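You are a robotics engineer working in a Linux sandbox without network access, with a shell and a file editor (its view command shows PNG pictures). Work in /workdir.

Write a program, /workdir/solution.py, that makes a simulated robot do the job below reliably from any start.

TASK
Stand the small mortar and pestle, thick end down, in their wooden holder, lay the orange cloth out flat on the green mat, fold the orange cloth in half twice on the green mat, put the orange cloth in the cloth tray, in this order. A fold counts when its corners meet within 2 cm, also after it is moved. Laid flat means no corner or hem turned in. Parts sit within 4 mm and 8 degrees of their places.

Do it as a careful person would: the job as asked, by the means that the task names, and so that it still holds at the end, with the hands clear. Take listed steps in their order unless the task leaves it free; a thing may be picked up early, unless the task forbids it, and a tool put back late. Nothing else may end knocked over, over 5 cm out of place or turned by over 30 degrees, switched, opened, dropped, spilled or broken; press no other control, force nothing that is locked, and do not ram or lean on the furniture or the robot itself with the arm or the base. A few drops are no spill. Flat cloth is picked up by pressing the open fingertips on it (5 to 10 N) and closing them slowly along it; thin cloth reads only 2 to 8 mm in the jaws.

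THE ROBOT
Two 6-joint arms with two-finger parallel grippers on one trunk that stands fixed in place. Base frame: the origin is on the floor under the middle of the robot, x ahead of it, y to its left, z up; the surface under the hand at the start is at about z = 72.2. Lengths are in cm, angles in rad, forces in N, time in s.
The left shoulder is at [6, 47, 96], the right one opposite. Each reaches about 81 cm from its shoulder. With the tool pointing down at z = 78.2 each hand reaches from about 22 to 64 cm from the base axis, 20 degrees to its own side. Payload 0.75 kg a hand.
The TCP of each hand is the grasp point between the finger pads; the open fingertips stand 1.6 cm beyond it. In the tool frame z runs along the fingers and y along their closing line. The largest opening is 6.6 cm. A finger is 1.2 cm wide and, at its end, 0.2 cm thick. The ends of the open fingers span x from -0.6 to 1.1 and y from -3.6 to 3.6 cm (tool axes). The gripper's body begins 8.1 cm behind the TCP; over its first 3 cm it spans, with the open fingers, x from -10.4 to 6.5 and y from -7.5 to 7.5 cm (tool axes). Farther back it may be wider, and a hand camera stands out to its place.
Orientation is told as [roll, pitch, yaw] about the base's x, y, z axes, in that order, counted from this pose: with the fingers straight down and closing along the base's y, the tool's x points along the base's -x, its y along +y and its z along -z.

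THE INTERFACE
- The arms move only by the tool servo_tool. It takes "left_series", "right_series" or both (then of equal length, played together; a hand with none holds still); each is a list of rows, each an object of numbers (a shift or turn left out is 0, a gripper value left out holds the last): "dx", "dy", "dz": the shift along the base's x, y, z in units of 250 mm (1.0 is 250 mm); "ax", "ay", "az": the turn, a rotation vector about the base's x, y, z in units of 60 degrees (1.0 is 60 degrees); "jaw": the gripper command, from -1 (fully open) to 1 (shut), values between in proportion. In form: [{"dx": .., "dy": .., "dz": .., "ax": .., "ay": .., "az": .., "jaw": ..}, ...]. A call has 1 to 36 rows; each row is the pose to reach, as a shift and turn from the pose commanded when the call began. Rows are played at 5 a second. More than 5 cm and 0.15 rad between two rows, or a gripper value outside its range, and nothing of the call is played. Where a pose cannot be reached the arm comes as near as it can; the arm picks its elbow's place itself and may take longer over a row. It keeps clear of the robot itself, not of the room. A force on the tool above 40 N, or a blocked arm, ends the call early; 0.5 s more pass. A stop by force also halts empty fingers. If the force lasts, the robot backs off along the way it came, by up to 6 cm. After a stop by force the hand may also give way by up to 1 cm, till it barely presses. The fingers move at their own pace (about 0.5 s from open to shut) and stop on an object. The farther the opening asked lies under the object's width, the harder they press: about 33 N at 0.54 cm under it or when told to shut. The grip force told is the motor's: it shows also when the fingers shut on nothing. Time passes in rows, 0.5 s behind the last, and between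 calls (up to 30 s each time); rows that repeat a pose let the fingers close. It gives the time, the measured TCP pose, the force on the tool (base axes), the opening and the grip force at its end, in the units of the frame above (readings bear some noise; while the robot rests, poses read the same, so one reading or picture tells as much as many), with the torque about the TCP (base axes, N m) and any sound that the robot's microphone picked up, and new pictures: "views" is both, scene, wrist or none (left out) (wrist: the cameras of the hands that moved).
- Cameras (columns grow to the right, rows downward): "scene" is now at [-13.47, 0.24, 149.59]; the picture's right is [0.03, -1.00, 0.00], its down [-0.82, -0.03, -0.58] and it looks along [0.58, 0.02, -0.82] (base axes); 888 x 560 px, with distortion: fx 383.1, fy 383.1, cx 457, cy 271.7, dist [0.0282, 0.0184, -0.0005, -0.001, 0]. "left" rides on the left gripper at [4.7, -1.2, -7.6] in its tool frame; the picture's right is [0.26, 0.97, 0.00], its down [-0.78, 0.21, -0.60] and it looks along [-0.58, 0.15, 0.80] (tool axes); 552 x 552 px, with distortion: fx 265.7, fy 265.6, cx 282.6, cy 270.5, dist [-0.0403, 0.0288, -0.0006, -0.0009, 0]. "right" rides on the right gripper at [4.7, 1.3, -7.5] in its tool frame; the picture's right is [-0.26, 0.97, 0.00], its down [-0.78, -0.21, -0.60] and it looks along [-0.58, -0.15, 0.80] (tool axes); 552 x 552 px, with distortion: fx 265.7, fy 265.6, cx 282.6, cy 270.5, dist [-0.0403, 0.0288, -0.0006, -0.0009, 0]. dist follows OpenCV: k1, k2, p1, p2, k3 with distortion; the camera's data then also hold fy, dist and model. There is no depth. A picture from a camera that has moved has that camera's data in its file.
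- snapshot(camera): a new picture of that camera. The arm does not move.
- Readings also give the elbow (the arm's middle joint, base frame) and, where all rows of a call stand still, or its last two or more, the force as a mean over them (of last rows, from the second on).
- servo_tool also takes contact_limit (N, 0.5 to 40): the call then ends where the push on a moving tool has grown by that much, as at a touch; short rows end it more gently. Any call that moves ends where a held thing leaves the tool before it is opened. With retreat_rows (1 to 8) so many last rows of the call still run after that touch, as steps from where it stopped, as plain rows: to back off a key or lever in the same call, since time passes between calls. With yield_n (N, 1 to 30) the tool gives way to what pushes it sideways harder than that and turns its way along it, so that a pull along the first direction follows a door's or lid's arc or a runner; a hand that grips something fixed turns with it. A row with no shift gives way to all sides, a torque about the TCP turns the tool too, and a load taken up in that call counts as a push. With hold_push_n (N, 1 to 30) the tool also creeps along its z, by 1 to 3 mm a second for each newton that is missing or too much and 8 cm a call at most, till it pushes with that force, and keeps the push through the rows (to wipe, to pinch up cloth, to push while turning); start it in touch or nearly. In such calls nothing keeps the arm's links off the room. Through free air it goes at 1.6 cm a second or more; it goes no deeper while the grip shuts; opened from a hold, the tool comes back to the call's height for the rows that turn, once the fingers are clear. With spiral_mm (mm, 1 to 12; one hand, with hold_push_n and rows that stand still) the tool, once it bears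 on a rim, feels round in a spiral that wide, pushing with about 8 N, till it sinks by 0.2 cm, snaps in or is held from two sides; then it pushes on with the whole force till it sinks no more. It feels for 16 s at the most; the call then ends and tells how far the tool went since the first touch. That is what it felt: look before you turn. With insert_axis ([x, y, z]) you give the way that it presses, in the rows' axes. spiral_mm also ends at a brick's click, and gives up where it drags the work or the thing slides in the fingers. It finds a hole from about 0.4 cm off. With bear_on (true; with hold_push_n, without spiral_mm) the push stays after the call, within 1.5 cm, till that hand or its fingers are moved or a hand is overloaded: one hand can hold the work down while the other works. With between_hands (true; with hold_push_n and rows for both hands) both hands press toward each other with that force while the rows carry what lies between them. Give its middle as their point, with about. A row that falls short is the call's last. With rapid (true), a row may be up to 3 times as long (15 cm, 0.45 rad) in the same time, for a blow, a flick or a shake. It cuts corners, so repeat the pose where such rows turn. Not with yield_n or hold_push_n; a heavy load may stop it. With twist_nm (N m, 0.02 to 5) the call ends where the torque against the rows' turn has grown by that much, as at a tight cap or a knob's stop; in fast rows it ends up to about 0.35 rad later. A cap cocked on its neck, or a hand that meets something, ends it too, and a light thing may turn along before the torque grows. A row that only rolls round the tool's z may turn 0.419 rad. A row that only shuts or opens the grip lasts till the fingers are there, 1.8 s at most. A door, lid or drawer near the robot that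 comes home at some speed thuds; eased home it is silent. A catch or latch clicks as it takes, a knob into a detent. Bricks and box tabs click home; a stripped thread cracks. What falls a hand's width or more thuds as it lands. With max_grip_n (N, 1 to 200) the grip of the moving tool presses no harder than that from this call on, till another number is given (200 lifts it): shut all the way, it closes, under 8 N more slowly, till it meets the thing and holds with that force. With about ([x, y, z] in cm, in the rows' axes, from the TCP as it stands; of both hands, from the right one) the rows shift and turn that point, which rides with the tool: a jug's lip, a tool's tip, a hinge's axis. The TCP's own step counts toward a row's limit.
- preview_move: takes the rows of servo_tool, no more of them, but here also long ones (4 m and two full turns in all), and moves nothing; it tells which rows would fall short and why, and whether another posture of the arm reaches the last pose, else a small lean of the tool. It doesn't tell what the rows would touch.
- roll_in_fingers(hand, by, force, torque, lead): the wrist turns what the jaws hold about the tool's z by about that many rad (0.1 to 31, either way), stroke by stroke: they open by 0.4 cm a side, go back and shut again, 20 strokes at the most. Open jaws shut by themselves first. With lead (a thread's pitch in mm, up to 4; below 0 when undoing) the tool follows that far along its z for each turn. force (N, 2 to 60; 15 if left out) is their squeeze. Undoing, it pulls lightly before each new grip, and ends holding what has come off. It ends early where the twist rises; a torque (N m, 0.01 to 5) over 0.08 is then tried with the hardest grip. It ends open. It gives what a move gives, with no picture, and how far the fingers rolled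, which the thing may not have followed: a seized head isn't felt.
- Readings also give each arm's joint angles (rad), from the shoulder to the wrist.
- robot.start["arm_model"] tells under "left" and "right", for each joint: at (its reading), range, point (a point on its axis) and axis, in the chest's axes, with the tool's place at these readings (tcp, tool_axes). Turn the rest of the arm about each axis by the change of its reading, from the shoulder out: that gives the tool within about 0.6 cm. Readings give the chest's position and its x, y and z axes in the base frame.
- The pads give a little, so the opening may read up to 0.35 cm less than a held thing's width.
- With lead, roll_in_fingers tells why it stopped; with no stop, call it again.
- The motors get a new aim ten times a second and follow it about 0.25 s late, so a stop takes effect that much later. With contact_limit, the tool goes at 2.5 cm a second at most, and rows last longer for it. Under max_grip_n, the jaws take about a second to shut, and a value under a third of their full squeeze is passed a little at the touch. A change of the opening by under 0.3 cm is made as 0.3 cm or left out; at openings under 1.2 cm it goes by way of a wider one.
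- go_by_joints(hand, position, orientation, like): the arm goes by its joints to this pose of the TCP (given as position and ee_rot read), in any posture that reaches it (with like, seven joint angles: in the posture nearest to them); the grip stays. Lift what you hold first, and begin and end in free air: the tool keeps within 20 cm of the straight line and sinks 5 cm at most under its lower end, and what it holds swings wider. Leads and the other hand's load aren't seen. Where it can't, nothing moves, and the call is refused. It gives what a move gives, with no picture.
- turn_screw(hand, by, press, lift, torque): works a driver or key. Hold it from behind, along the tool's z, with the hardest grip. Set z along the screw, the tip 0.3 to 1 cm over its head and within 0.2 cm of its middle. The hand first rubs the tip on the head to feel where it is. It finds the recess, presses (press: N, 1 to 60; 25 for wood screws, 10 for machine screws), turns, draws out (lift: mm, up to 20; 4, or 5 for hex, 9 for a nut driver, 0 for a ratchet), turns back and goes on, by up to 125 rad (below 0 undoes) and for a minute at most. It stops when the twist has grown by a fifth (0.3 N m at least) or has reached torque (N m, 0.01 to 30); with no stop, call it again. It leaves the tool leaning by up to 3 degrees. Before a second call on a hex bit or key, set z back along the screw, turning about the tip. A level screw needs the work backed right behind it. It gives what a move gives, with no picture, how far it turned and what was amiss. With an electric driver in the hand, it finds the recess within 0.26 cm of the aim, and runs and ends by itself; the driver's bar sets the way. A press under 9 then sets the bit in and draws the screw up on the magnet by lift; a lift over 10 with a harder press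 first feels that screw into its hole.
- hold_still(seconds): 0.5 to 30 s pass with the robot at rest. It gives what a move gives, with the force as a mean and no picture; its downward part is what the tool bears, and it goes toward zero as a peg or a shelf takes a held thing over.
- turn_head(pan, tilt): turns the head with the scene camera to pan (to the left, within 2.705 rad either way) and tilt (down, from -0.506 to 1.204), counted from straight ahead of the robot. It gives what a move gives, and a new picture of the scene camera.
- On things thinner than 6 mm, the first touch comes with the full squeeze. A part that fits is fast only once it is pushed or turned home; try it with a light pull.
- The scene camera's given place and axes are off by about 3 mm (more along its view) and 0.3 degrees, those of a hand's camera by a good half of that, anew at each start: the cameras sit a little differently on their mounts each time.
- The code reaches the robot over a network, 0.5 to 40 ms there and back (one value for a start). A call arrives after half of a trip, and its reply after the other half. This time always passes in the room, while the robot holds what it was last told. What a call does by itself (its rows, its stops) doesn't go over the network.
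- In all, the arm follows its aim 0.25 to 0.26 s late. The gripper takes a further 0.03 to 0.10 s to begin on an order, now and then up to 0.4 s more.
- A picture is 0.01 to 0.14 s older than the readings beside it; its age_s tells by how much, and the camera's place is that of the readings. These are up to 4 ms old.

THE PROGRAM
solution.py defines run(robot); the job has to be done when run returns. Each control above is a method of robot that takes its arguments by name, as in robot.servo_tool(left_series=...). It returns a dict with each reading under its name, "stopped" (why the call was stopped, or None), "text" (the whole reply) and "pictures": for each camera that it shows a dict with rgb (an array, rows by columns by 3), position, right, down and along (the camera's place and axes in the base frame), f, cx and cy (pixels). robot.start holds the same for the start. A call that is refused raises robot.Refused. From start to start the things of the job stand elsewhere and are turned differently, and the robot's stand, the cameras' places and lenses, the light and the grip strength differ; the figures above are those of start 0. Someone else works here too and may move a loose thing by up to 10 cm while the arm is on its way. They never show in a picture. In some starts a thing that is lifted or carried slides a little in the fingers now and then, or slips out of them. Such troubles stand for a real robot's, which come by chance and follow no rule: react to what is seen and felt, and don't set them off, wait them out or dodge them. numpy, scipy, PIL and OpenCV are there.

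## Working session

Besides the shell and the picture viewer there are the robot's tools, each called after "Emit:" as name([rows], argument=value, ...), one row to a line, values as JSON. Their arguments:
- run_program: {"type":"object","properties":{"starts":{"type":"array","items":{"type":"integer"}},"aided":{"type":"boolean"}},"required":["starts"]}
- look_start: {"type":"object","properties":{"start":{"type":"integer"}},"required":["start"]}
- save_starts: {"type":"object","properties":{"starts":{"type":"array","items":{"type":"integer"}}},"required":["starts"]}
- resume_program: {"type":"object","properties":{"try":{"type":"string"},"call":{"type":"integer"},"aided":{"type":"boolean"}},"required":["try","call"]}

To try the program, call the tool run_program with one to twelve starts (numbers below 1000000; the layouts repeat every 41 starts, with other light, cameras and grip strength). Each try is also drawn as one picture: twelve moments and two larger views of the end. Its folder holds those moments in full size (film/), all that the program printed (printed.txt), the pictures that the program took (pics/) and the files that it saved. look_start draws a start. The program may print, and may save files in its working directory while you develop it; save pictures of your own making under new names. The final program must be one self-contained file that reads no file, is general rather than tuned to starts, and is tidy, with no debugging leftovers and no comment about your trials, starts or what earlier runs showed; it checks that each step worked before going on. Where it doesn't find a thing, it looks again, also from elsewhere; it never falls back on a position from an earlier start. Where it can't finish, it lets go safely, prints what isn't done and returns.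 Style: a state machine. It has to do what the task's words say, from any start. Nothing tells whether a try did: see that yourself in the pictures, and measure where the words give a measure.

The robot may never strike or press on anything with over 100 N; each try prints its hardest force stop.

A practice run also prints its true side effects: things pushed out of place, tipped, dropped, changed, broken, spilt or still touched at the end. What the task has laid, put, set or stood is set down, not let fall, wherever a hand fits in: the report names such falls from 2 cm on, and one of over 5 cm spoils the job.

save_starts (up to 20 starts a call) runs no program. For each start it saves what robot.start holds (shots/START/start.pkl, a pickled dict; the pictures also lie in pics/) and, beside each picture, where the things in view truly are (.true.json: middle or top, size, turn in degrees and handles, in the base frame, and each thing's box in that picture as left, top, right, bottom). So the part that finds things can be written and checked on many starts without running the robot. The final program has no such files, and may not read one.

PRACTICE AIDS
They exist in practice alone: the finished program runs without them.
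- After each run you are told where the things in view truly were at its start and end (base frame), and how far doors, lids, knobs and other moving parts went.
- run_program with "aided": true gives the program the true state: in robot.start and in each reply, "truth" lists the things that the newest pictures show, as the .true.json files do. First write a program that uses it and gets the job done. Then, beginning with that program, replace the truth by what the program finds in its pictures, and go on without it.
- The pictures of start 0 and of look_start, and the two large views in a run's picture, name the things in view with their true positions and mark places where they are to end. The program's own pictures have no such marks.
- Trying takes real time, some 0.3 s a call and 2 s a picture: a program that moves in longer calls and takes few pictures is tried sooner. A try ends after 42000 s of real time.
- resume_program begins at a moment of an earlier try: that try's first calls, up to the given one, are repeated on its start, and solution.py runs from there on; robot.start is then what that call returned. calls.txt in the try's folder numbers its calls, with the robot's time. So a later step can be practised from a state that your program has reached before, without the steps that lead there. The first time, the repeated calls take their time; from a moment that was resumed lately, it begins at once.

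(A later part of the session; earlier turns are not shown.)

```bash
cd /workdir && ls src dev runs | tail -80 && wc src/*.py && cat src/60_handle.py
```

```text
060_start14
061_start0
062_start14
063_start41
063_start43
063_start44
063_start45
063_start46
063_start49
063_start50
063_start51
063_start54
063_start56
063_start58
063_start60
064_start41
064_start43
064_start44
064_start45
064_start46
064_start49
064_start50
064_start51
064_start54
064_start56
064_start58
064_start60
065_start46
066_start46
067_start0
068_start46
069_start60
070_start46
071_start60
072_start46
073_start46
074_start46
075_start46
076_start46
077_start46
078_start60
079_start60
080_start60
081_start60
082_start60
083_start82
083_start83
083_start84
083_start85
083_start86
083_start87
083_start88
083_start89
083_start90
083_start91
083_start92
083_start93
084_start82
085_start100
085_start101
085_start123
085_start124
085_start125
085_start86
085_start94
085_start95
085_start96
085_start97
085_start98
085_start99

src:
10_core.py
20_mat.py
30_bench.py
40_pieces.py
45_stand.py
50_cloth.py
60_handle.py
80_job.py
   398   1984  17519 src/10_core.py
   207   1173  10089 src/20_mat.py
   103    539   4301 src/30_bench.py
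   239   1540  12299 src/40_pieces.py
   128    705   5655 src/45_stand.py
   180   1134   8830 src/50_cloth.py
   313   1903  15510 src/60_handle.py
   559   3083  28101 src/80_job.py
  2127  12061 102304 total
# ---------------------------------------------------------------- handling the cloth

LAYER = 0.2
BITE = 2.6
OVERHANG = 0.9
DEEP_OVERHANG = 2.4
PINCH_FORCE = 5.0
SLIDE_FORCE = 3.0
PRESS_DRIFT = 0.3
HEM_SLACK = 0.4
NEAR_HEM_X = 27.2
NEAR_END_X = 30.0


class Pinch:
    """A hold on a hem by a tip: one fingertip presses the cloth, and its hem climbs the other as they close."""

    GAP = 0.7
    DRAWN_TO = 2.0

    def __init__(self, hand, tip, along, out, layers, inset):
        self.hand, self.tip, self.along, self.out = hand, tip, along, out
        self.layers, self.bite, self.overhang = layers, BITE, OVERHANG
        self.hem = tip + along * inset
        self.lean, self.facing = 0.0, 1

    @property
    def opening(self):
        return self.bite + self.GAP

    @property
    def spot(self):
        """Where the fingers meet."""
        return self.hem + self.out * (self.GAP - self.DRAWN_TO)

    def posed(self, xy, z, tilt, angle=0.0):
        """The hand's pose with the hem turned by an angle and the fingers tilted toward the way out."""
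        usual = -0.8 * SIDE[self.hand]
        yaw = usual + wrap(bearing(self.facing * self.along) - usual)
        return pose(xy, z, yaw + angle, turned(self.lean * self.along + tilt * self.out, angle))

    def closing(self, opening):
        """The pose in which one fingertip is on the table and the other on the pressed cloth."""
        tilt = (0.15 * self.layers - 0.05) / max(opening, 1.5)
        middle = self.spot + self.out * min(opening / 2, self.DRAWN_TO - opening / 2)
        return self.posed(middle, MAT_Z + LAYER + 0.4 * self.lean, -tilt)

    def as_ramp(self, xy, height, opening=FULL_OPENING):
        """The pose in which the outer fingertip is in a place and its finger slopes, with the inner one above."""
        middle = self.posed(xy, MAT_Z + height, -0.55)
        across = tool_axes(middle)[:, 1]
        middle[:3] += across * np.sign(across[2]) * opening / 2
        return middle

    def lifted(self, inward, height):
        return self.posed(self.spot - inward * self.out, MAT_Z + height, 0.0)

    def fits(self, rig, bench, most_lean=0.5, spare=0.5):
        """Leans the hand along the hem till it reaches and has room; tells whether that worked."""
        arm = rig.arms[self.hand]
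        least_lean = self.lean if self.lean > 0.1 else -most_lean
        for self.lean in sorted(np.arange(least_lean, most_lean, 0.04), key=lambda lean: abs(lean - self.lean)):
            poses = [raised(self.closing(opening), -0.3) for opening in (self.opening, self.DRAWN_TO, 0.0)]
            if all(bench.has_room(each, self.opening, spare=spare - 0.5)
                   and arm.can_take(shifted(each, spare * arm.outward(each))) for each in poses):
                return True
        return False

    def aim(self, view, bench):
        """Moves the pinch to where a close picture shows its tip and hem."""
        tip = tip_near(view, bench, self.tip)
        if tip is not None:
            self.tip, self.hem = tip, self.hem + tip - self.tip
        outline = cloth_outline(view, bench, self.hem)
        edge = np.empty((0, 2)) if outline is None else outline - self.hem
        edge = edge[(np.abs(edge @ self.along) < 0.7) & (np.abs(edge @ self.out) < 3)] @ self.out
        if not len(edge):
            raise Trouble("the cloth is not where it was")
        self.hem = self.hem + self.out * edge.max()


def inset_at(angle):
    """How far from a tip of this angle the inner fingertip is still on the cloth."""
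    return 1.2 + BITE / np.tan(np.clip(angle, 0.8, np.pi / 2))


def squaring(pair):
    """The turn that brings two pinches abreast of each other."""
    return -bearing(left_of(pair[0].along))


def side_pinches(rig, bench, ends, layers, insets):
    """Pinches at both ends of a side that runs counter-clockwise round the cloth, left hand's first, or None."""
    way = unit(ends[1] - ends[0])
    for lean, *facings in product((0.05, 0.2, 0.28, 0.36, 0.45), (1, -1), (1, -1)):
        for hands in [HANDS] * int(way[1] < 0.2) + [HANDS[::-1]] * int(way[1] > -0.2):
            pair = sorted((Pinch(hand, tip, along, -left_of(way), layers, inset)
                           for hand, tip, along, inset in zip(hands, ends, (way, -way), insets)),
                          key=lambda pinch: pinch.hand)
            for pinch, facing in zip(pair, facings):
                pinch.facing, pinch.lean = facing, lean
            if all(abs(pinch.closing(0.0)[3] + squaring(pair)) < 2 and pinch.fits(rig, bench) for pinch in pair) \
                    and hands_apart([pinch.closing(0.0) for pinch in pair]):
                return pair
    return None


def astride(rig, bench, hands, places, way, z):
    """A hand and its pose at the first place, with level fingertips that close along a way and suit all places."""
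    for lean, hand, half in product(sorted(0.05 * np.arange(-13, 14), key=abs), hands, (0, np.pi)):
        usual = -0.8 * SIDE[hand]
        yaw = usual + wrap(wrap(bearing(left_of(way)) - usual, np.pi) + half)
        poses = [pose(xy, z + 0.4 * abs(lean), yaw, lean * left_of(way)) for xy in places]
        if all(bench.has_room(each, FULL_OPENING) and rig.arms[hand].can_take(raised(each, -0.5)) for each in poses):
            return hand, poses[0]
    return None, None


def touch_down(rig, starts, opening):
    """Brings the fingertips down on the cloth."""
    far = any(norm((rig.arms[hand].goal - start)[:3]) > 9 for hand, start in starts.items())
    travel(rig, {hand: [backed_off(start, 10)] * far + [raised(start, 3.5)] for hand, start in starts.items()},
           openings=dict.fromkeys(starts, opening))
    rig.move({hand: raised(start, 0.1) for hand, start in starts.items()}, speed=6, touching=True)


def work_fingers(rig, posing, end, force):
    """Closes or spreads pressed fingertips slowly; posing gives each hand's pose for an opening."""
    start = rig.arms[next(iter(posing))].opening
    openings = np.r_[[start] * 3, np.linspace(start, end, int(abs(end - start) / 0.4) + 1), end, end]
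    tracks = {}
    for hand, pose_at in posing.items():
        aims = rig.arms[hand].commands([pose_at(each) for each in np.r_[openings[1:], end]], pressing=True)
        tracks[hand] = [(*aim, each) for aim, each in zip(aims, openings)]
    if rig.play(tracks, hold_push_n=force):
        rig.grip(dict.fromkeys(posing, end), steps=1 + int(end))
    for hand, pose_at in posing.items():
        rig.arms[hand].goal = pose_at(end)


def hover_over(rig, bench, pinches):
    """Brings the open hands above their pinches and aims these from there."""
    hovers = {pinch.hand: backed_off(pinch.closing(pinch.opening), 7) for pinch in pinches}
    travel(rig, {hand: [raised(hover, np.clip(rig.arms[hand].goal[2] - hover[2], 0, 5)), hover]
                 for hand, hover in hovers.items()}, openings=dict.fromkeys(hovers, FULL_OPENING))
    for pinch in pinches:
        pinch.aim(rig.look(pinch.hand), bench)


def take_hems(rig, bench, pinches):
    """Pinches hems and lifts them a little; a hand that comes up empty tries again with a larger bite."""
    for _ in range(4):
        hover_over(rig, bench, pinches)
        for pinch in pinches:
            if not pinch.fits(rig, bench, 0.7, spare=0.0):
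                raise Trouble("there is no room to take the cloth")
        touch_down(rig, {pinch.hand: pinch.closing(pinch.opening) for pinch in pinches}, pinches[0].opening)
        work_fingers(rig, {pinch.hand: pinch.closing for pinch in pinches}, 0.0, PINCH_FORCE)
        for pinch in pinches:
            pinch.hem = pinch.hem - HEM_SLACK * pinch.along
        for _ in range(3):
            if not rig.move(reachable(rig, {pinch.hand: raised(pinch.closing(0.0), 2.5) for pinch in pinches}), speed=8):
                break
        pinches = [pinch for pinch in pinches if not holds(rig, pinch.hand)]
        if not pinches:
            return
        for pinch in pinches:
            pinch.bite += 0.35
    raise Trouble("the fingers do not get hold of the cloth")


def iron(rig, bench, planted, way, layers):
    """Holds the cloth down with one fingertip while the other smooths its top layer along a way, if there is room."""
    first = 1.3
    hands = sorted(HANDS, key=lambda hand: -SIDE[hand] * planted[1])
    hand, start = astride(rig, bench, hands, planted + np.outer((first, FULL_OPENING), way) / 2, way, MAT_Z + layers * LAYER)

    def posed(opening):
        return shifted(start, way * (opening - first) / 2, way * 0.1 * layers / max(opening, 2.0))

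    if hand:
        withdraw(rig, [OTHER[hand]])
        touch_down(rig, {hand: posed(first)}, first)
        work_fingers(rig, {hand: posed}, FULL_OPENING, SLIDE_FORCE)
        travel(rig, {hand: raised(rig.arms[hand].goal, 3.5)})


def carry(rig, paths, speed=14.0):
    """Moves hands that hold the cloth, and makes sure that they still do."""
    paths = reachable(rig, paths)
    for _ in range(3):
        stopped = rig.move(paths, speed=speed)
        if not all(holds(rig, hand) for hand in paths):
            raise Trouble("the cloth slipped out of the fingers")
        if not stopped:
            return
        hand = next(iter(paths))
        nearest = np.argmin(norm(np.array(paths[hand])[:, :3] - rig.arms[hand].goal[:3]))
        paths = {hand: path[nearest:] for hand, path in paths.items()}
    raise Trouble(stopped)


def take_both_layers(rig, bench, corners):
    """Takes the near end of the once folded cloth by both corners, and returns the pinches.

    The right hand lifts the closed corner till the hems are taut, and the left slips a finger under both of them.
    """
    ahead = forward_of(corners)
    opened = Pinch("left", corners[3], -left_of(ahead), -ahead, 2, 3.6)
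    closed = Pinch("right", corners[0], left_of(ahead), -ahead, 2, 1.5)
    opened.lean, closed.lean, closed.facing = 0.25, 0.26, -1
    take_hems(rig, bench, [closed])
    closed.lean = 0.45
    carry(rig, {"right": closed.lifted(0.5, 2.8)}, speed=8)
    hover_over(rig, bench, [opened])
    tip = opened.tip
    drawn = ((tip - closed.tip) @ opened.along + side_lengths(corners)[3]) * opened.along
    for height in np.arange(5.0, 12.6, 1.25):
        carry(rig, {"right": closed.lifted(0.7 * height - 1, height)}, speed=8)
        tip = tip_near(rig.look("left"), bench, tip)
        if tip is None:
            raise Trouble("the open corner is not in sight")
        if (tip - (opened.tip + corners[3]) / 2) @ opened.along > 1.4:
            break
    beside = tip + opened.along * 0.31 * ((rig.arms["right"].goal[:2] - tip) @ opened.along)
    before, under = beside - ahead, beside + ahead * ((opened.hem - beside) @ ahead + DEEP_OVERHANG)
    opened.tip, opened.hem, opened.overhang = opened.tip - drawn, opened.hem - drawn, DEEP_OVERHANG
    travel(rig, {"left": [opened.as_ramp(before - opened.along, 5), opened.as_ramp(before, 2.5),
                          opened.as_ramp(before, 0.6)]}, speed=8)
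    travel(rig, {"left": opened.as_ramp(under, 0.6)}, speed=5)
    carry(rig, {"right": [closed.lifted(1.5, 4.5), closed.lifted(1.0, 2.5)]}, speed=8)
    travel(rig, {"left": opened.as_ramp(opened.hem + (DEEP_OVERHANG + 0.3) * ahead, 0.6)}, speed=5)
    rig.move({"left": opened.as_ramp(opened.hem + DEEP_OVERHANG * ahead, 0.8, 0.0)}, openings={"left": 0.0}, least_time=2)
    rig.grip({"left": 0.0}, steps=2)
    opened.hem = opened.hem - 0.7 * opened.along
    carry(rig, {pinch.hand: pinch.lifted(5.0, 10.0 - pinch.overhang) for pinch in (opened, closed)}, speed=8)
    if left_behind(rig.look("left"), opened):
        raise Trouble("one layer of the cloth was left behind")
    return opened, closed


def left_behind(view, pinch):
    """Whether cloth still lies where a lifted hem has been."""
    places = pinch.hem + np.mgrid[-3:0:0.2, -3:4:0.2].reshape(2, -1).T @ [pinch.out, pinch.along]
    return np.sum(sample(warmth(view), view.pixels(np.insert(places, 2, MAT_Z, axis=-1))) > 0.3) > 15


def drop_hems(rig, hands, way):
    """Opens the fingers just above the table and strokes the upright hems over, so that they fall flat."""
    starts = {hand: rig.arms[hand].goal for hand in hands}
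    rig.move(reachable(rig, {hand: shifted(start, 0.5 * way) for hand, start in starts.items()}),
             openings=dict.fromkeys(hands, 1.6))
    rig.move(reachable(rig, {hand: shifted(start, (BITE + 1.4) * way, 0.1 * way) for hand, start in starts.items()}),
             speed=6)


def slip_out(rig, hands, way):
    """Opens the tilted fingers and draws them off the hems, which sink flat."""
    rig.grip(dict.fromkeys(hands, 1.6), steps=2)
    rig.move(reachable(rig, {hand: shifted(rig.arms[hand].goal, 3.5 * way) for hand in hands}), speed=5)


def laying_curve(run, drop):
    """Ways gone and heights left along which a hanging cloth comes down stretched."""
    shares = np.linspace(0, 1, 9)
    return zip(run * shares, drop * (1 - shares ** 1.25) ** 0.8)


def slide(rig, bench, outline, middle, goal, angle):
    """Slides the cloth under two fingertips so that its middle comes to the goal, turned by an angle."""
    spots = places_inside(outline, 2.6, 0.7) - middle
    furthest = bench.mat[0] + MAT_HALF[0] + 1 - norm(outline - middle).max()
    detour = min(0.0, furthest - (middle[0] + goal[0]) / 2) * min(1.0, abs(angle)) * AHEAD
    shares = np.linspace(0, 1, 7)
    middles = middle + np.outer(shares, goal - middle) + np.outer(np.sin(np.pi * shares), detour)

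    def path_of(hand, lean, skew):
        arm = rig.arms[hand]
        way = SIDE[hand] * heading(np.pi / 2 - angle / 2 + skew) + 0.5 * unit(goal - middle) * AHEAD * (abs(angle) < 0.2)
        for spot in spots[np.argsort(0.1 * norm(spots) - spots @ way)]:
            places = np.array([at + turned(spot, share * angle) for at, share in zip(middles, shares)])
            if norm(places - arm.shoulder[:2]).max() < 67 and places[:, 0].min() > DECK_X + 5:
                path = [arm.within_reach(pose(xy, MAT_Z + 2 * LAYER, yaw, lean * arm.outward(xy)))
                        for xy, yaw in zip(places, (shares - 0.5) * angle - 0.8 * SIDE[hand])]
                if all(bench.has_room(each, 0.0) for each in path):
                    return path
        return None

    for lean, skew in product((0.3, 0.55, 0.8), (0.0, 0.9, -0.9)):
        paths = {hand: path_of(hand, lean, skew) for hand in HANDS}
        if all(paths.values()) and all(map(hands_apart, zip(*paths.values()))):
            break
    else:
        raise Trouble("the hands cannot slide the cloth from where it lies")
    shut = dict.fromkeys(HANDS, 0.0)
    touch_down(rig, {hand: path[0] for hand, path in paths.items()}, 0.0)
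    rig.grip(shut, steps=2, hold_push_n=SLIDE_FORCE)
    taut = {hand: [shifted(each, -PRESS_DRIFT * rig.arms[hand].outward(each)) for each in path[1:]]
            for hand, path in paths.items()}
    rig.move(taut, speed=8, touching=True, hold_push_n=SLIDE_FORCE)
    withdraw(rig)


def twirl(rig, bench, middle, goal, angle):
    """Slides the folded cloth to the goal under the right hand's open fingertips, and turns it there."""
    arm = rig.arms["right"]
    yaw, z = bearing(arm.outward(middle)), bench.floor(middle) + 3 * LAYER
    path = reachable(rig, {"right": [pose(middle, z, yaw), pose(goal, z, yaw + 0.2 * angle), pose(goal, z, yaw + angle)]})
    touch_down(rig, {"right": path["right"][0]}, FULL_OPENING)
    rig.grip({"right": FULL_OPENING}, steps=2, hold_push_n=SLIDE_FORCE)
    rig.move(path, speed=8, touching=True, hold_push_n=SLIDE_FORCE)
```

```bash
cd /workdir && cat src/80_job.py
```

```text
# ---------------------------------------------------------------- the job

CALIBRATION_STATIONS = (((28, 2, 100, 0.1, 0.0), (30, 30, 99, -0.7, 0.0)),
                        ((40, 6, 98, -1.7, 0.0), (44, 32, 88, -1.9, 0.0)),
                        ((30, 0, 88, -0.2, 0.3), (28, 30, 87, -0.6, 0.25)))
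SEARCH_STATIONS = np.array([(x, y) for y in (37, 12, -12, -37) for x in (-13, -1, 10)], float)
HEAP_TOP = 80.0
NEARLY_OPEN = 0.86
CREASE_X = 26.0
FOLD_INSET = 1.6
STRIP_GAP = 1.3
PACKET_GAP = 1.7
ALLOWED_GAP = 2.0
MOST_TROUBLES = 14
MOST_STATES = 160


class Job:
    """The state machine: each state is a method that returns the next state, or None at the end."""

    def __init__(self, robot):
        self.rig = Rig(robot)
        self.bench = None
        self.dice = np.random.default_rng(1)
        self.troubles = []
        self.places, self.taken_from = {}, None
        self.outline, self.shade, self.open_share = None, None, 0.0
        self.laid_along, self.pinches = np.zeros(2), None
        self.spread_from, self.smoothed, self.slid, self.rounds = [], [], 0, 0
        self.covered_corners, self.packet_gap, self.refolds = {}, None, 0
        self.nudges, self.in_tray = 0, False

    @property
    def unseated(self):
        return [piece for piece in PIECES if not self.bench or piece not in self.bench.seated]

    @property
    def tucks(self):
        return tucks_of(self.outline, self.shade, 0.21 + 0.02 * max(0, self.rounds - 9))

    # ------------------------------------------------------------ getting ready

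    def set_up(self):
        """Finds the mat and calibrates both arms on it."""
        rig = self.rig
        rig.scene_shift = np.zeros(3)
        withdraw(rig)
        for pan, tilt in ((0.05, 0.85), (0.15, 0.95), (-0.05, 0.75)):
            rig.robot.turn_head(pan=pan, tilt=tilt)
            mat = find_mat(rig.look("scene"))
            if mat is not None:
                break
        else:
            raise Trouble("the mat is not in sight")
        calibration = Calibration(rig, mat)
        for hands in (HANDS, HANDS[::-1]):
            for stations in CALIBRATION_STATIONS:
                goals = {}
                for hand, (x, y, z, yaw, lean) in zip(hands, stations):
                    xy = x, mat[1] / 2 + y * SIDE[hand]
                    goals[hand] = pose(xy, z, yaw * SIDE[hand], lean * rig.arms[hand].outward(xy))
                travel(rig, goals)
                rig.wait(0.5)
                for hand in HANDS:
                    calibration.add(hand, rig.look(hand))
        if calibration.fit() > 1.0:
            raise Trouble("the hands' pictures of the mat do not agree")
        self.bench = Bench(calibration.mat)
        return self.survey

    def seek(self, name, finder, asides):
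        """Looks for a thing with the head, and failing that with the hands; returns the find and its picture."""
        rig = self.rig
        withdraw(rig)
        for station in [None, *product(asides, (-10, 0, 8))]:
            camera = "scene" if station is None else "left" if station[0] > 0 else "right"
            if station:
                withdraw(rig, [OTHER[camera]])
                travel(rig, {camera: pose(self.bench.mat[:2] + station[::-1], 96, -0.26 * SIDE[camera])})
            view = rig.look(camera)
            found = finder(view, self.bench)
            if found is not None:
                return found, view
        raise Trouble(f"the {name} is not in sight")

    def find_fixture(self, name, finder, half, top):
        self.bench.boxes[name] = (*self.seek(name, finder, [-30])[0], half, top)

    def see_cloth(self, z=MAT_Z + 0.2):
        self.outline, view = self.seek("cloth", partial(cloth_outline, z=z), [36, 5, -30])
        self.shade = shading(view, self.outline)
        self.open_share = area_of(self.outline) / CLOTH_SIDE ** 2
        return self.outline

    def survey(self):
        """Notes where the holder, the tray and the cloth are."""
        if PESTLE in self.unseated:
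            self.find_fixture("holder", find_holder, HOLDER_HALF, HOLDER_TOP)
        if not self.in_tray:
            self.find_fixture("tray", find_tray, TRAY_HALF, TRAY_RIM)
        middle, size, angle = cv2.minAreaRect(self.see_cloth().astype(np.float32))
        self.bench.boxes["cloth"] = (middle, np.radians(angle), np.divide(size, 2), HEAP_TOP)
        return self.find_piece

    # ------------------------------------------------------------ standing the mortar and the pestle

    def note(self, piece, foot, axis):
        self.places[piece] = foot, axis
        self.bench.boxes[piece.name] = piece.box(foot, axis)

    def locate(self, piece):
        """Looks for a piece where it was last, then all over the table, till it has been seen from close by."""
        last = [self.bench.boxes[piece.name][0]] if piece in self.places else []
        for least_score, xy in product((0.42, 0.3), last + list(self.bench.mat[:2] + SEARCH_STATIONS)):
            for _ in range(3):
                found = spot_pieces(views_round(self.rig, xy), self.bench, xy, least_score)
                for each in found.keys() & self.unseated:
                    self.note(each, *found[each])
                if piece not in found:
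                    break
                looked_at, xy = xy, self.bench.boxes[piece.name][0]
                if norm(xy - looked_at) < 3.5:
                    return found[piece]
        raise Trouble(f"the {piece.name} is not in sight")

    def find_piece(self):
        """Finds the next piece, and the other one so that the fingers can keep clear of it."""
        if not self.unseated:
            return self.check_tray if self.in_tray else self.judge_cloth
        for other in self.unseated[1:]:
            if other not in self.places:
                self.locate(other)
        foot, axis = self.locate(self.unseated[0])
        handy = axis[2] > 0.99 and foot[1] < RELAY[1] + 5 and not self.bench.covers("holder", foot, 1)
        return self.seat_piece if handy else self.relay_piece

    def take_piece(self, hand, foot, axis):
        """Picks the next piece up and brings it above a place; returns the pose for putting it there, or None."""
        rig, bench, piece = self.rig, self.bench, self.unseated[0]
        withdraw(rig, [OTHER[hand]])
        ends = plan_transfer(rig, bench, hand, piece, self.places[piece], (foot, axis))
        if ends is None:
            return None
        pick, put = ends
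        put[:3] += tool_axes(put) @ pick_up(rig, bench, hand, piece, self.places[piece], pick)
        self.taken_from = hand, pick, self.places[piece]
        try:
            convey(rig, bench, hand, piece, put, put[2] - bench.floor(foot))
        finally:
            self.note(piece, foot + (rig.arms[hand].measured() - put)[:3] * (1, 1, 0), axis)
        return put

    def relay_piece(self):
        """Stands the piece on the mat between the hands; a fallen pestle may have to be turned there first."""
        piece = self.unseated[0]
        relay = max((RELAY + (ahead, 0, 0) for ahead in (0, 7, -3)),
                    key=lambda spot: min(7, *(self.bench.gap(other.name, spot) for other in PIECES if other is not piece)))
        hands = sorted(HANDS, key=lambda hand: -SIDE[hand] * self.places[piece][0][1])
        for foot, axis in [(relay, UP)] + [(relay + piece.radius * UP, axis) for axis in [LYING[0], LYING[-2]] * (piece is PESTLE)]:
            for hand in hands:
                put = self.take_piece(hand, foot, axis)
                if put is not None:
                    set_down(self.rig, hand, put, 0.0)
                    let_go(self.rig, hand, piece.opening)
                    return self.find_piece
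        raise Trouble(f"no hand can take the {piece.name} where it is")

    def see_seat(self, piece, reach):
        """Where the right hand's camera sees a seat, or None if it isn't near where it should be."""
        score, seen = find_circle(self.rig.look("right"), self.bench.seat(piece), reach, self.bench.circle_at(piece))
        return seen if score > 0.4 + 0.15 * reach else None

    def seat_piece(self):
        rig, bench, piece = self.rig, self.bench, self.unseated[0]
        travel(rig, {"right": lookout("right", bench.seat(piece))})
        seen = self.see_seat(piece, 2.0)
        if seen is None:
            return self.survey
        bench.seat_seen(piece, seen)
        put = self.take_piece("right", bench.seat(piece), UP)
        if put is None:
            return self.relay_piece
        rim = piece.seat_circle[1]
        in_place = self.see_seat(PESTLE if piece is MORTAR else MORTAR, 0.6) is not None
        if not in_place or set_down(rig, "right", put, rim) > max(rim - 0.5, 1.7):
            return self.put_back
        let_go(rig, "right", piece.opening)
        return self.check_seat

    def put_back(self):
        """Sets the held piece down where it was taken from."""
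        (hand, pick, source), piece = self.taken_from, self.unseated[0]
        convey(self.rig, self.bench, hand, piece, pick, pick[2] - self.bench.floor(source[0]))
        self.note(piece, *source)
        set_down(self.rig, hand, pick, 0.0)
        let_go(self.rig, hand, piece.opening)
        return self.find_piece

    def is_seated(self, piece):
        seen = seated_at(views_round(self.rig, self.bench.seat(piece)), self.bench, piece)
        if seen is not None:
            self.bench.seat_seen(piece, seen)
        return seen is not None

    def check_seat(self):
        piece = self.unseated[0]
        if self.is_seated(piece):
            self.bench.seated.add(piece)
        return self.find_piece

    # ------------------------------------------------------------ laying the cloth flat

    def lane(self):
        """The y on which the cloth is laid and folded: on the mat, and near the robot's middle."""
        return np.clip(0.0, self.bench.mat[1] - 2, self.bench.mat[1] + 2)

    def view_corner(self, corners, i):
        """A picture of one of the cloth's corners from straight above it."""
        hand = "left" if i > 1 else "right"
        inward = unit(unit(corners[[i - 1, i - 3]] - corners[i]).sum(0))
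        above = pose(corners[i] + 2.1 * inward, MAT_Z + 7, np.clip(bearing(inward), -2.2, 2.2))
        withdraw(self.rig, [OTHER[hand]])
        travel(self.rig, {hand: above}, openings={hand: FULL_OPENING})
        return self.rig.look(hand)

    def lies_flat(self):
        """Whether nothing is turned in; a corner that is still in doubt after smoothing is judged from close by."""
        corners, tucks = rectangle_of(self.outline), self.tucks
        doubtful = [i for place, _, depth in tucks for i in range(4) if depth < 2.2 and np.allclose(place, corners[i])]
        if len(doubtful) < len(tucks) or (doubtful and not self.smoothed):
            return False
        return not any(corner_turned_in(self.view_corner(corners, i), self.bench, corners, i) for i in doubtful)

    def judge_cloth(self):
        """Chooses the next step toward a flat cloth; one that brings no gain gives way to a more thorough one."""
        self.see_cloth()
        self.rounds += 1
        if self.open_share > NEARLY_OPEN:
            flat = self.lies_flat()
            withdraw(self.rig)
            if flat:
                return self.centre_on_mat
            if not self.smoothed or self.smoothed[-1] < min(0.96, self.open_share - 0.015):
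                return self.smooth
        stuck = len(self.spread_from) > 2 and self.open_share < min(NEARLY_OPEN, self.spread_from[-2] + 0.05)
        return self.spread if self.laid_along.any() and len(self.spread_from) < 8 and not stuck else self.draw_out

    def draw_out(self):
        """Takes the cloth by the tip that is most likely one of its corners."""
        rig, bench, outline = self.rig, self.bench, self.outline
        angles, middle = inner_angles(outline), outline.mean(0)
        choices = []
        for i, way, hand in product(tips_of(outline), (1, -1), HANDS):
            along = unit(outline[(i + 16 * way) % len(outline)] - outline[i])
            pinch = Pinch(hand, outline[i], along, -way * left_of(along), 1, inset_at(angles[i]))
            if abs(pinch.closing(0.0)[3] + 0.6 * SIDE[hand]) < 2.4 and pinch.fits(rig, bench):
                trailing = norm(outline[i] - middle - 20 * self.laid_along)
                choices.append((4 * abs(angles[i] - 1.4) - trailing + 6 * abs(pinch.lean) + 25 * (hand == "right")
                                + self.dice.uniform(0, 2), pinch))
        if not choices:
            raise Trouble("no tip of the cloth is within reach")
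        take_hems(rig, bench, [min(choices, key=lambda choice: choice[0])[1]])
        return self.lay_from_tip

    def lay_from_tip(self):
        """Hangs the cloth from one hand and draws it out to the left across the mat, so that a corner trails."""
        rig = self.rig
        hand = next(hand for hand in HANDS if holds(rig, hand))
        now = rig.arms[hand].goal
        yaw, run = (-0.3, 45) if hand == "left" else (0.0, 24)
        way = left_of(heading(yaw))
        start = np.array([36.0, max(self.bench.mat[1] - 17, -13.0)])
        above = (now[:2] + start) / 2
        carry(rig, {hand: pose(0.6 * now[:2] + 0.4 * above, max(now[2], 95), yaw)})
        carry(rig, {hand: [pose(above, 114, yaw), pose(start, 114, yaw)]}, speed=18)
        carry(rig, {hand: [pose(start + gone * way, MAT_Z + 1.2 + left, yaw) for gone, left in laying_curve(run, 38)]})
        drop_hems(rig, [hand], way)
        self.laid_along, self.spread_from, self.smoothed = way, [], []
        return self.judge_cloth

    def sides_to_take(self):
        """Ends and end angles of the sides to hang the cloth from, the most promising first."""
        if self.open_share > NEARLY_OPEN:
            corners = rectangle_of(self.outline)
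            tucks = self.tucks
            worst = max(tucks, key=lambda tuck: tuck[2])[0] if tucks else corners.mean(0)
            sides = [(0.1 * norm(corners[[i - 1, i]] - worst).min(), corners[[i - 1, i]], np.full(2, 1.3)) for i in range(4)]
        else:
            sides = [(doubt + 2 * max(0.0, left_of(unit(ends[0] - ends[1])) @ self.laid_along - 0.4), ends, angles)
                     for doubt, ends, angles in likely_hems(self.outline, self.shade)]
        sides.sort(key=lambda side: side[0] + 0.01 * side[1][:, 0].mean() + self.dice.uniform(0, 0.1))
        return [side[1:] for side in sides[:5]]

    def spread(self):
        """Takes the cloth by both ends of a side."""
        rig, bench = self.rig, self.bench
        for ends, angles in self.sides_to_take():
            plans = (side_pinches(rig, bench, ends, 1, inset_at(angles) + more) for more in product((0, 2.3), repeat=2))
            self.pinches = next(filter(None, plans), None)
            if self.pinches:
                self.spread_from.append(self.open_share)
                self.smoothed, self.slid = [], 0
                take_hems(rig, bench, self.pinches)
                return self.lay_from_side
            if self.slid < (self.open_share > 0.62) + (self.open_share > NEARLY_OPEN):
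                self.slid += 1
                middle, angle = self.outline.mean(0), wrap(-np.pi / 2 - bearing(ends[1] - ends[0]))
                goal = (NEAR_HEM_X + 1, self.lane()) - turned(ends.mean(0) - middle, angle)
                slide(rig, bench, self.outline, middle, goal, angle)
                self.see_cloth()
                self.laid_along = turned(self.laid_along, angle)
                return self.spread
        return self.draw_out

    def lay_from_side(self):
        """Hangs the cloth from both hands and lays it ahead on the mat; one that turns out short is laid nearer."""
        rig, bench, pinches = self.rig, self.bench, self.pinches
        angle = squaring(pinches)
        middle = (pinches[0].spot + pinches[1].spot) / 2
        forward = np.sign(turned(pinches[0].out, angle)[0])

        def through(stations):
            return {pinch.hand: [pinch.posed(xy + turned(pinch.spot - middle, share * angle), z, lean * forward, share * angle)
                                 for xy, z, lean, share in stations] for pinch in pinches}

        def laying(end_x):
            return [(start + (gone, 0), MAT_Z + 1.1 + left, 0.008 * gone, 1) for gone, left in laying_curve(end_x - start[0], 27)]

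        lane = np.clip(-12, bench.mat[1] - 15, bench.mat[1] - 11) + norm(pinches[1].spot - middle)
        centre = np.array([36.0, lane])
        start = np.array([max(21.0, bench.mat[0] - MAT_HALF[0] + 1), lane])
        end_x = min(bench.mat[0] + MAT_HALF[0], NEAR_HEM_X + CLOTH_SIDE) - OVERHANG - 0.5
        carry(rig, through([(middle + share * (centre - middle), 80 + 26 * share ** 0.7, 0, share)
                            for share in (0.1, 0.4, 0.7, 1.0)] + [(start, 104, 0, 1)]))
        carry(rig, through(laying(end_x)))
        outline = cloth_outline(rig.look("scene"), bench)
        spare = 0.0 if outline is None else min(outline[:, 0].min() - NEAR_HEM_X - 1, 14.0)
        if spare > 3:
            carry(rig, through(laying(end_x)[::-2]), speed=18)
            carry(rig, through(laying(end_x - spare)))
        drop_hems(rig, HANDS, AHEAD)
        self.laid_along = AHEAD
        return self.judge_cloth

    def smooth(self):
        """Strokes the corners and hems that are turned in outward, with the cloth where the hands have room."""
        self.smoothed.append(self.open_share)
        self.line_up(1.2)
        for end, way, depth in self.tucks:
            behind = max(2 * depth + 2.0, 6.0)
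            for back in np.linspace(behind, 6.0, 1 + int(np.ceil((behind - 6.4) / 3.5))):
                iron(self.rig, self.bench, end - back * way, way, 1)
        return self.judge_cloth

    def line_up(self, leeway):
        """Slides the flat or once folded cloth till it runs ahead from a near side where the hands have room."""
        for _ in range(4):
            corners = rectangle_of(self.outline)
            lengths, angle = side_lengths(corners), -bearing(forward_of(corners))
            if lengths[0] < 0.7 * lengths[1]:
                angle += np.pi / 2
            near, nearer, length, lane = NEAR_HEM_X, 0.9, lengths[0], self.lane()
            if lengths.min() < 0.7 * lengths.max():
                near, nearer, length, lane = NEAR_END_X + np.clip(self.bench.mat[0] - 38, 0, 1), 0.5, lengths.max(), 0.0
            if -nearer < corners[:, 0].min() - near < leeway and abs(angle) < 0.12 and abs(corners.mean(0)[1] - lane) < 3:
                return corners
            slide(self.rig, self.bench, self.outline, corners.mean(0), np.array([near + length / 2, lane]), angle)
            self.see_cloth()
        raise Trouble("the cloth does not slide into place")

    def centre_on_mat(self):
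        """Makes sure that all of the flat cloth lies on the mat."""
        corners = rectangle_of(self.outline)
        if not self.bench.covers("mat", corners, -0.3).all():
            goal = np.array([self.bench.mat[0] + MAT_HALF[0] - CLOTH_SIDE / 2 - 1.5, self.lane()])
            middle = corners[1:3].mean(0) - forward_of(corners) * CLOTH_SIDE / 2
            slide(self.rig, self.bench, self.outline, middle, goal, -bearing(forward_of(corners)))
            self.see_cloth()
            return self.centre_on_mat
        return self.fold_once

    # ------------------------------------------------------------ folding the cloth

    def fold(self, pinches, ahead):
        """Draws the cloth in by its lifted near hem, and takes that over to the far hem."""
        rig, layers = self.rig, pinches[0].layers
        middle = (pinches[0].spot + pinches[1].spot) / 2
        back = middle[0] - CREASE_X
        creases = np.array([pinch.spot - (back + (pinch.spot - middle) @ ahead) * ahead for pinch in pinches])

        def through(stations):
            paths = {pinch.hand: [] for pinch in pinches}
            for (pinch, crease), (gone, height, tilt) in product(zip(pinches, creases), stations):
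                share = 1 - (pinch.overhang - OVERHANG) / np.hypot(gone, height)
                paths[pinch.hand].append(pinch.posed(crease + share * gone * ahead, MAT_Z + layers * LAYER + share * height, tilt))
            return paths

        carry(rig, through([(back, 10.0, 0.0), (-2.5 - layers, 18.0, -0.1), (0.0, 13.5, -0.15)]), speed=10)
        expected = [crease + pinch.tip - pinch.hem + CLOTH_SIDE / 2 * ahead for pinch, crease in zip(pinches, creases)]
        seen = [tip_near(rig.look(pinch.hand), self.bench, place) for pinch, place in zip(pinches, expected)]
        misses = np.array([tip - place for tip, place in zip(seen, expected) if tip is not None])
        if not len(misses):
            raise Trouble("the far corners are not in sight")
        aside = (misses[0] if layers > 1 else misses.mean(0)) @ left_of(ahead)
        creases += aside * left_of(ahead) + np.outer(misses @ ahead, ahead)
        carry(rig, through([(4.0, 10.3, 0.15), (9.2, 5.8, 0.6), (13.8, 2.8, 0.8)]), speed=10)
        rig.settle(HANDS, 0.25)
        slip_out(rig, HANDS, ahead)
        self.covered_corners = dict(zip((2, 1), seen[:3 - layers]))

    def fold_once(self):
        corners = self.line_up(4.0)
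        pinches = side_pinches(self.rig, self.bench, corners[[3, 0]], 1, [FOLD_INSET] * 2)
        if pinches is None:
            raise Trouble("the near hem is out of reach")
        take_hems(self.rig, self.bench, pinches)
        self.fold(pinches, forward_of(corners))
        return self.check_strip

    def fold_again(self):
        corners = self.line_up(1.3)
        self.fold(take_both_layers(self.rig, self.bench, corners), forward_of(corners))
        return self.check_packet

    def fold_gap(self, width):
        """Smooths the corners that a fold has brought together, and measures how far apart they lie."""
        corners = rectangle_of(self.see_cloth())
        for i in sorted(self.covered_corners):
            way = turned(forward_of(corners), 0.6 if i == 2 else -0.6)
            iron(self.rig, self.bench, corners[i] - 7 * way, way, 2)
        corners = rectangle_of(self.see_cloth())
        if np.abs(side_lengths(corners) - [CLOTH_SIDE / 2, width] * 2).max() > 3:
            return np.inf
        return max(corner_gap(layer_ends(self.view_corner(corners, i), self.bench, corners, i), covered)
                   for i, covered in self.covered_corners.items())

    def start_over(self, laid_along):
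        withdraw(self.rig)
        self.laid_along, self.packet_gap = laid_along, None
        self.spread_from, self.smoothed, self.slid, self.rounds = [], [], 0, 0

    def check_strip(self):
        """A first fold that leaves no margin for the second is opened again."""
        if self.fold_gap(CLOTH_SIDE) < STRIP_GAP + 0.1 * self.refolds:
            withdraw(self.rig)
            return self.fold_again
        self.refolds += 1
        self.start_over(-AHEAD)
        return self.spread

    def check_packet(self):
        self.packet_gap = self.fold_gap(CLOTH_SIDE / 2)
        if self.packet_gap < PACKET_GAP + 0.05 * self.refolds:
            return self.put_in_tray
        self.refolds += 1
        self.start_over(heading(-0.75 * np.pi))
        return self.draw_out

    # ------------------------------------------------------------ putting the cloth away

    def by_tray(self, ahead, aside):
        middle, yaw = self.bench.boxes["tray"][:2]
        return middle + turned(np.array([ahead, aside], float), yaw)

    def put_in_tray(self):
        """Turns the corner that all layers share toward the tray, and draws the packet over the rim by it."""
        rig, bench = self.rig, self.bench
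        self.find_fixture("tray", find_tray, TRAY_HALF, TRAY_RIM)
        corners = rectangle_of(self.see_cloth())
        entry, way = self.by_tray(-3.5, TRAY_HALF[1]), heading(bench.boxes["tray"][1] - 1.15)
        twirl(rig, bench, corners.mean(0), entry - 15.5 * way, wrap(bearing(way) - bearing(corners[0] - corners[2])) + 0.1)
        withdraw(rig)
        tip = tip_near(rig.look("scene"), bench, entry - 4.5 * way)
        if tip is None:
            raise Trouble("the folded cloth did not turn")
        pinch = Pinch("right", tip, left_of(way), way, 3, 0.0)
        pinch.bite = 3.0
        take_hems(rig, bench, [pinch])
        stations = [(entry - 2.5 * way, TRAY_RIM + 1.5, 0.0), (entry + 2 * way, TRAY_RIM + 1.5, 0.0),
                    (self.by_tray(0.5, -2), TRAY_RIM + 1.5, 0.1), (self.by_tray(3.7, -5.0), TRAY_RIM + 1, 0.35),
                    (self.by_tray(7.2, -5.6), TRAY_FLOOR + 1.2, 0.45)]
        carry(rig, {"right": [pinch.posed(xy, z, 0.0, angle) for xy, z, angle in stations]}, speed=8)
        rig.grip({"right": 2.0}, steps=2)
        travel(rig, {"right": raised(rig.arms["right"].goal, 5)}, speed=8)
        return self.check_tray

    def check_tray(self):
        """Makes sure that the cloth shows only through the tray's opening, and slides it off the rim if not."""
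        outline = self.see_cloth(TRAY_RIM)
        self.in_tray = self.bench.covers("tray", outline, 0.4).all()
        if self.in_tray:
            return self.check_holder
        if self.nudges > 2 or not self.bench.covers("tray", outline.mean(0), -5):
            raise Trouble("the cloth did not come into the tray")
        self.nudges += 1
        twirl(self.rig, self.bench, self.see_cloth(TRAY_FLOOR + 1).mean(0), self.by_tray(0, 0), 0.0)
        return self.check_tray

    def check_holder(self):
        """Makes sure that both pieces still stand in their seats."""
        for piece in PIECES:
            if not any(self.is_seated(piece) for _ in range(2)):
                self.bench.seated.remove(piece)
        return self.survey if self.unseated else self.clear_hands

    # ------------------------------------------------------------ trouble, and the end

    def keep_one_hold(self):
        """Opens the fingers, save those of the first hand that holds something; returns that hand."""
        holding = next((hand for hand in HANDS if holds(self.rig, hand)), None)
        self.rig.grip({hand: FULL_OPENING for hand in HANDS if hand != holding}, steps=4)
        return holding

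    def clear_hands(self):
        holding = self.keep_one_hold()
        if holding:
            unload(self.rig, holding)
        withdraw(self.rig)

    def recover(self):
        """Lays down what the hands hold, and goes on from what the cameras show."""
        holding, failed = self.keep_one_hold(), self.troubles[-1][0]
        if holding and failed in (self.relay_piece, self.seat_piece):
            return self.put_back
        if holding and failed in (self.lay_from_side, self.fold_once, self.fold_again):
            withdraw(self.rig, [OTHER[holding]])
            return self.lay_from_tip
        self.clear_hands()
        if self.unseated:
            return self.survey if self.bench else self.set_up
        self.start_over(np.zeros(2))
        return self.judge_cloth

    def step(self, state):
        try:
            return state()
        except (Trouble, self.rig.robot.Refused, *MISREADINGS) as trouble:
            self.troubles.append((state, str(trouble)))
            return self.recover

    def work(self):
        """Goes from state to state till the job is done; after too many states or troubles it only clears the hands."""
        state, count = self.set_up, 0
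        while state and len(self.troubles) < MOST_TROUBLES + 3:
            count += 1
            state = self.step(state if count < MOST_STATES and len(self.troubles) < MOST_TROUBLES else self.clear_hands)

    def not_done(self):
        missing = [f"the {piece.name} does not stand in the holder" for piece in self.unseated]
        if self.packet_gap is None or self.packet_gap > ALLOWED_GAP:
            missing.append("the cloth is not folded twice with its corners together")
        return missing + ["the cloth is not in the tray"] * (not self.in_tray)


def run(robot):
    job = Job(robot)
    job.work()
    if job.not_done():
        print("Not done:", "; ".join(job.not_done()) + ".", *[f"Last trouble: {last}." for _, last in job.troubles[-1:]])
```

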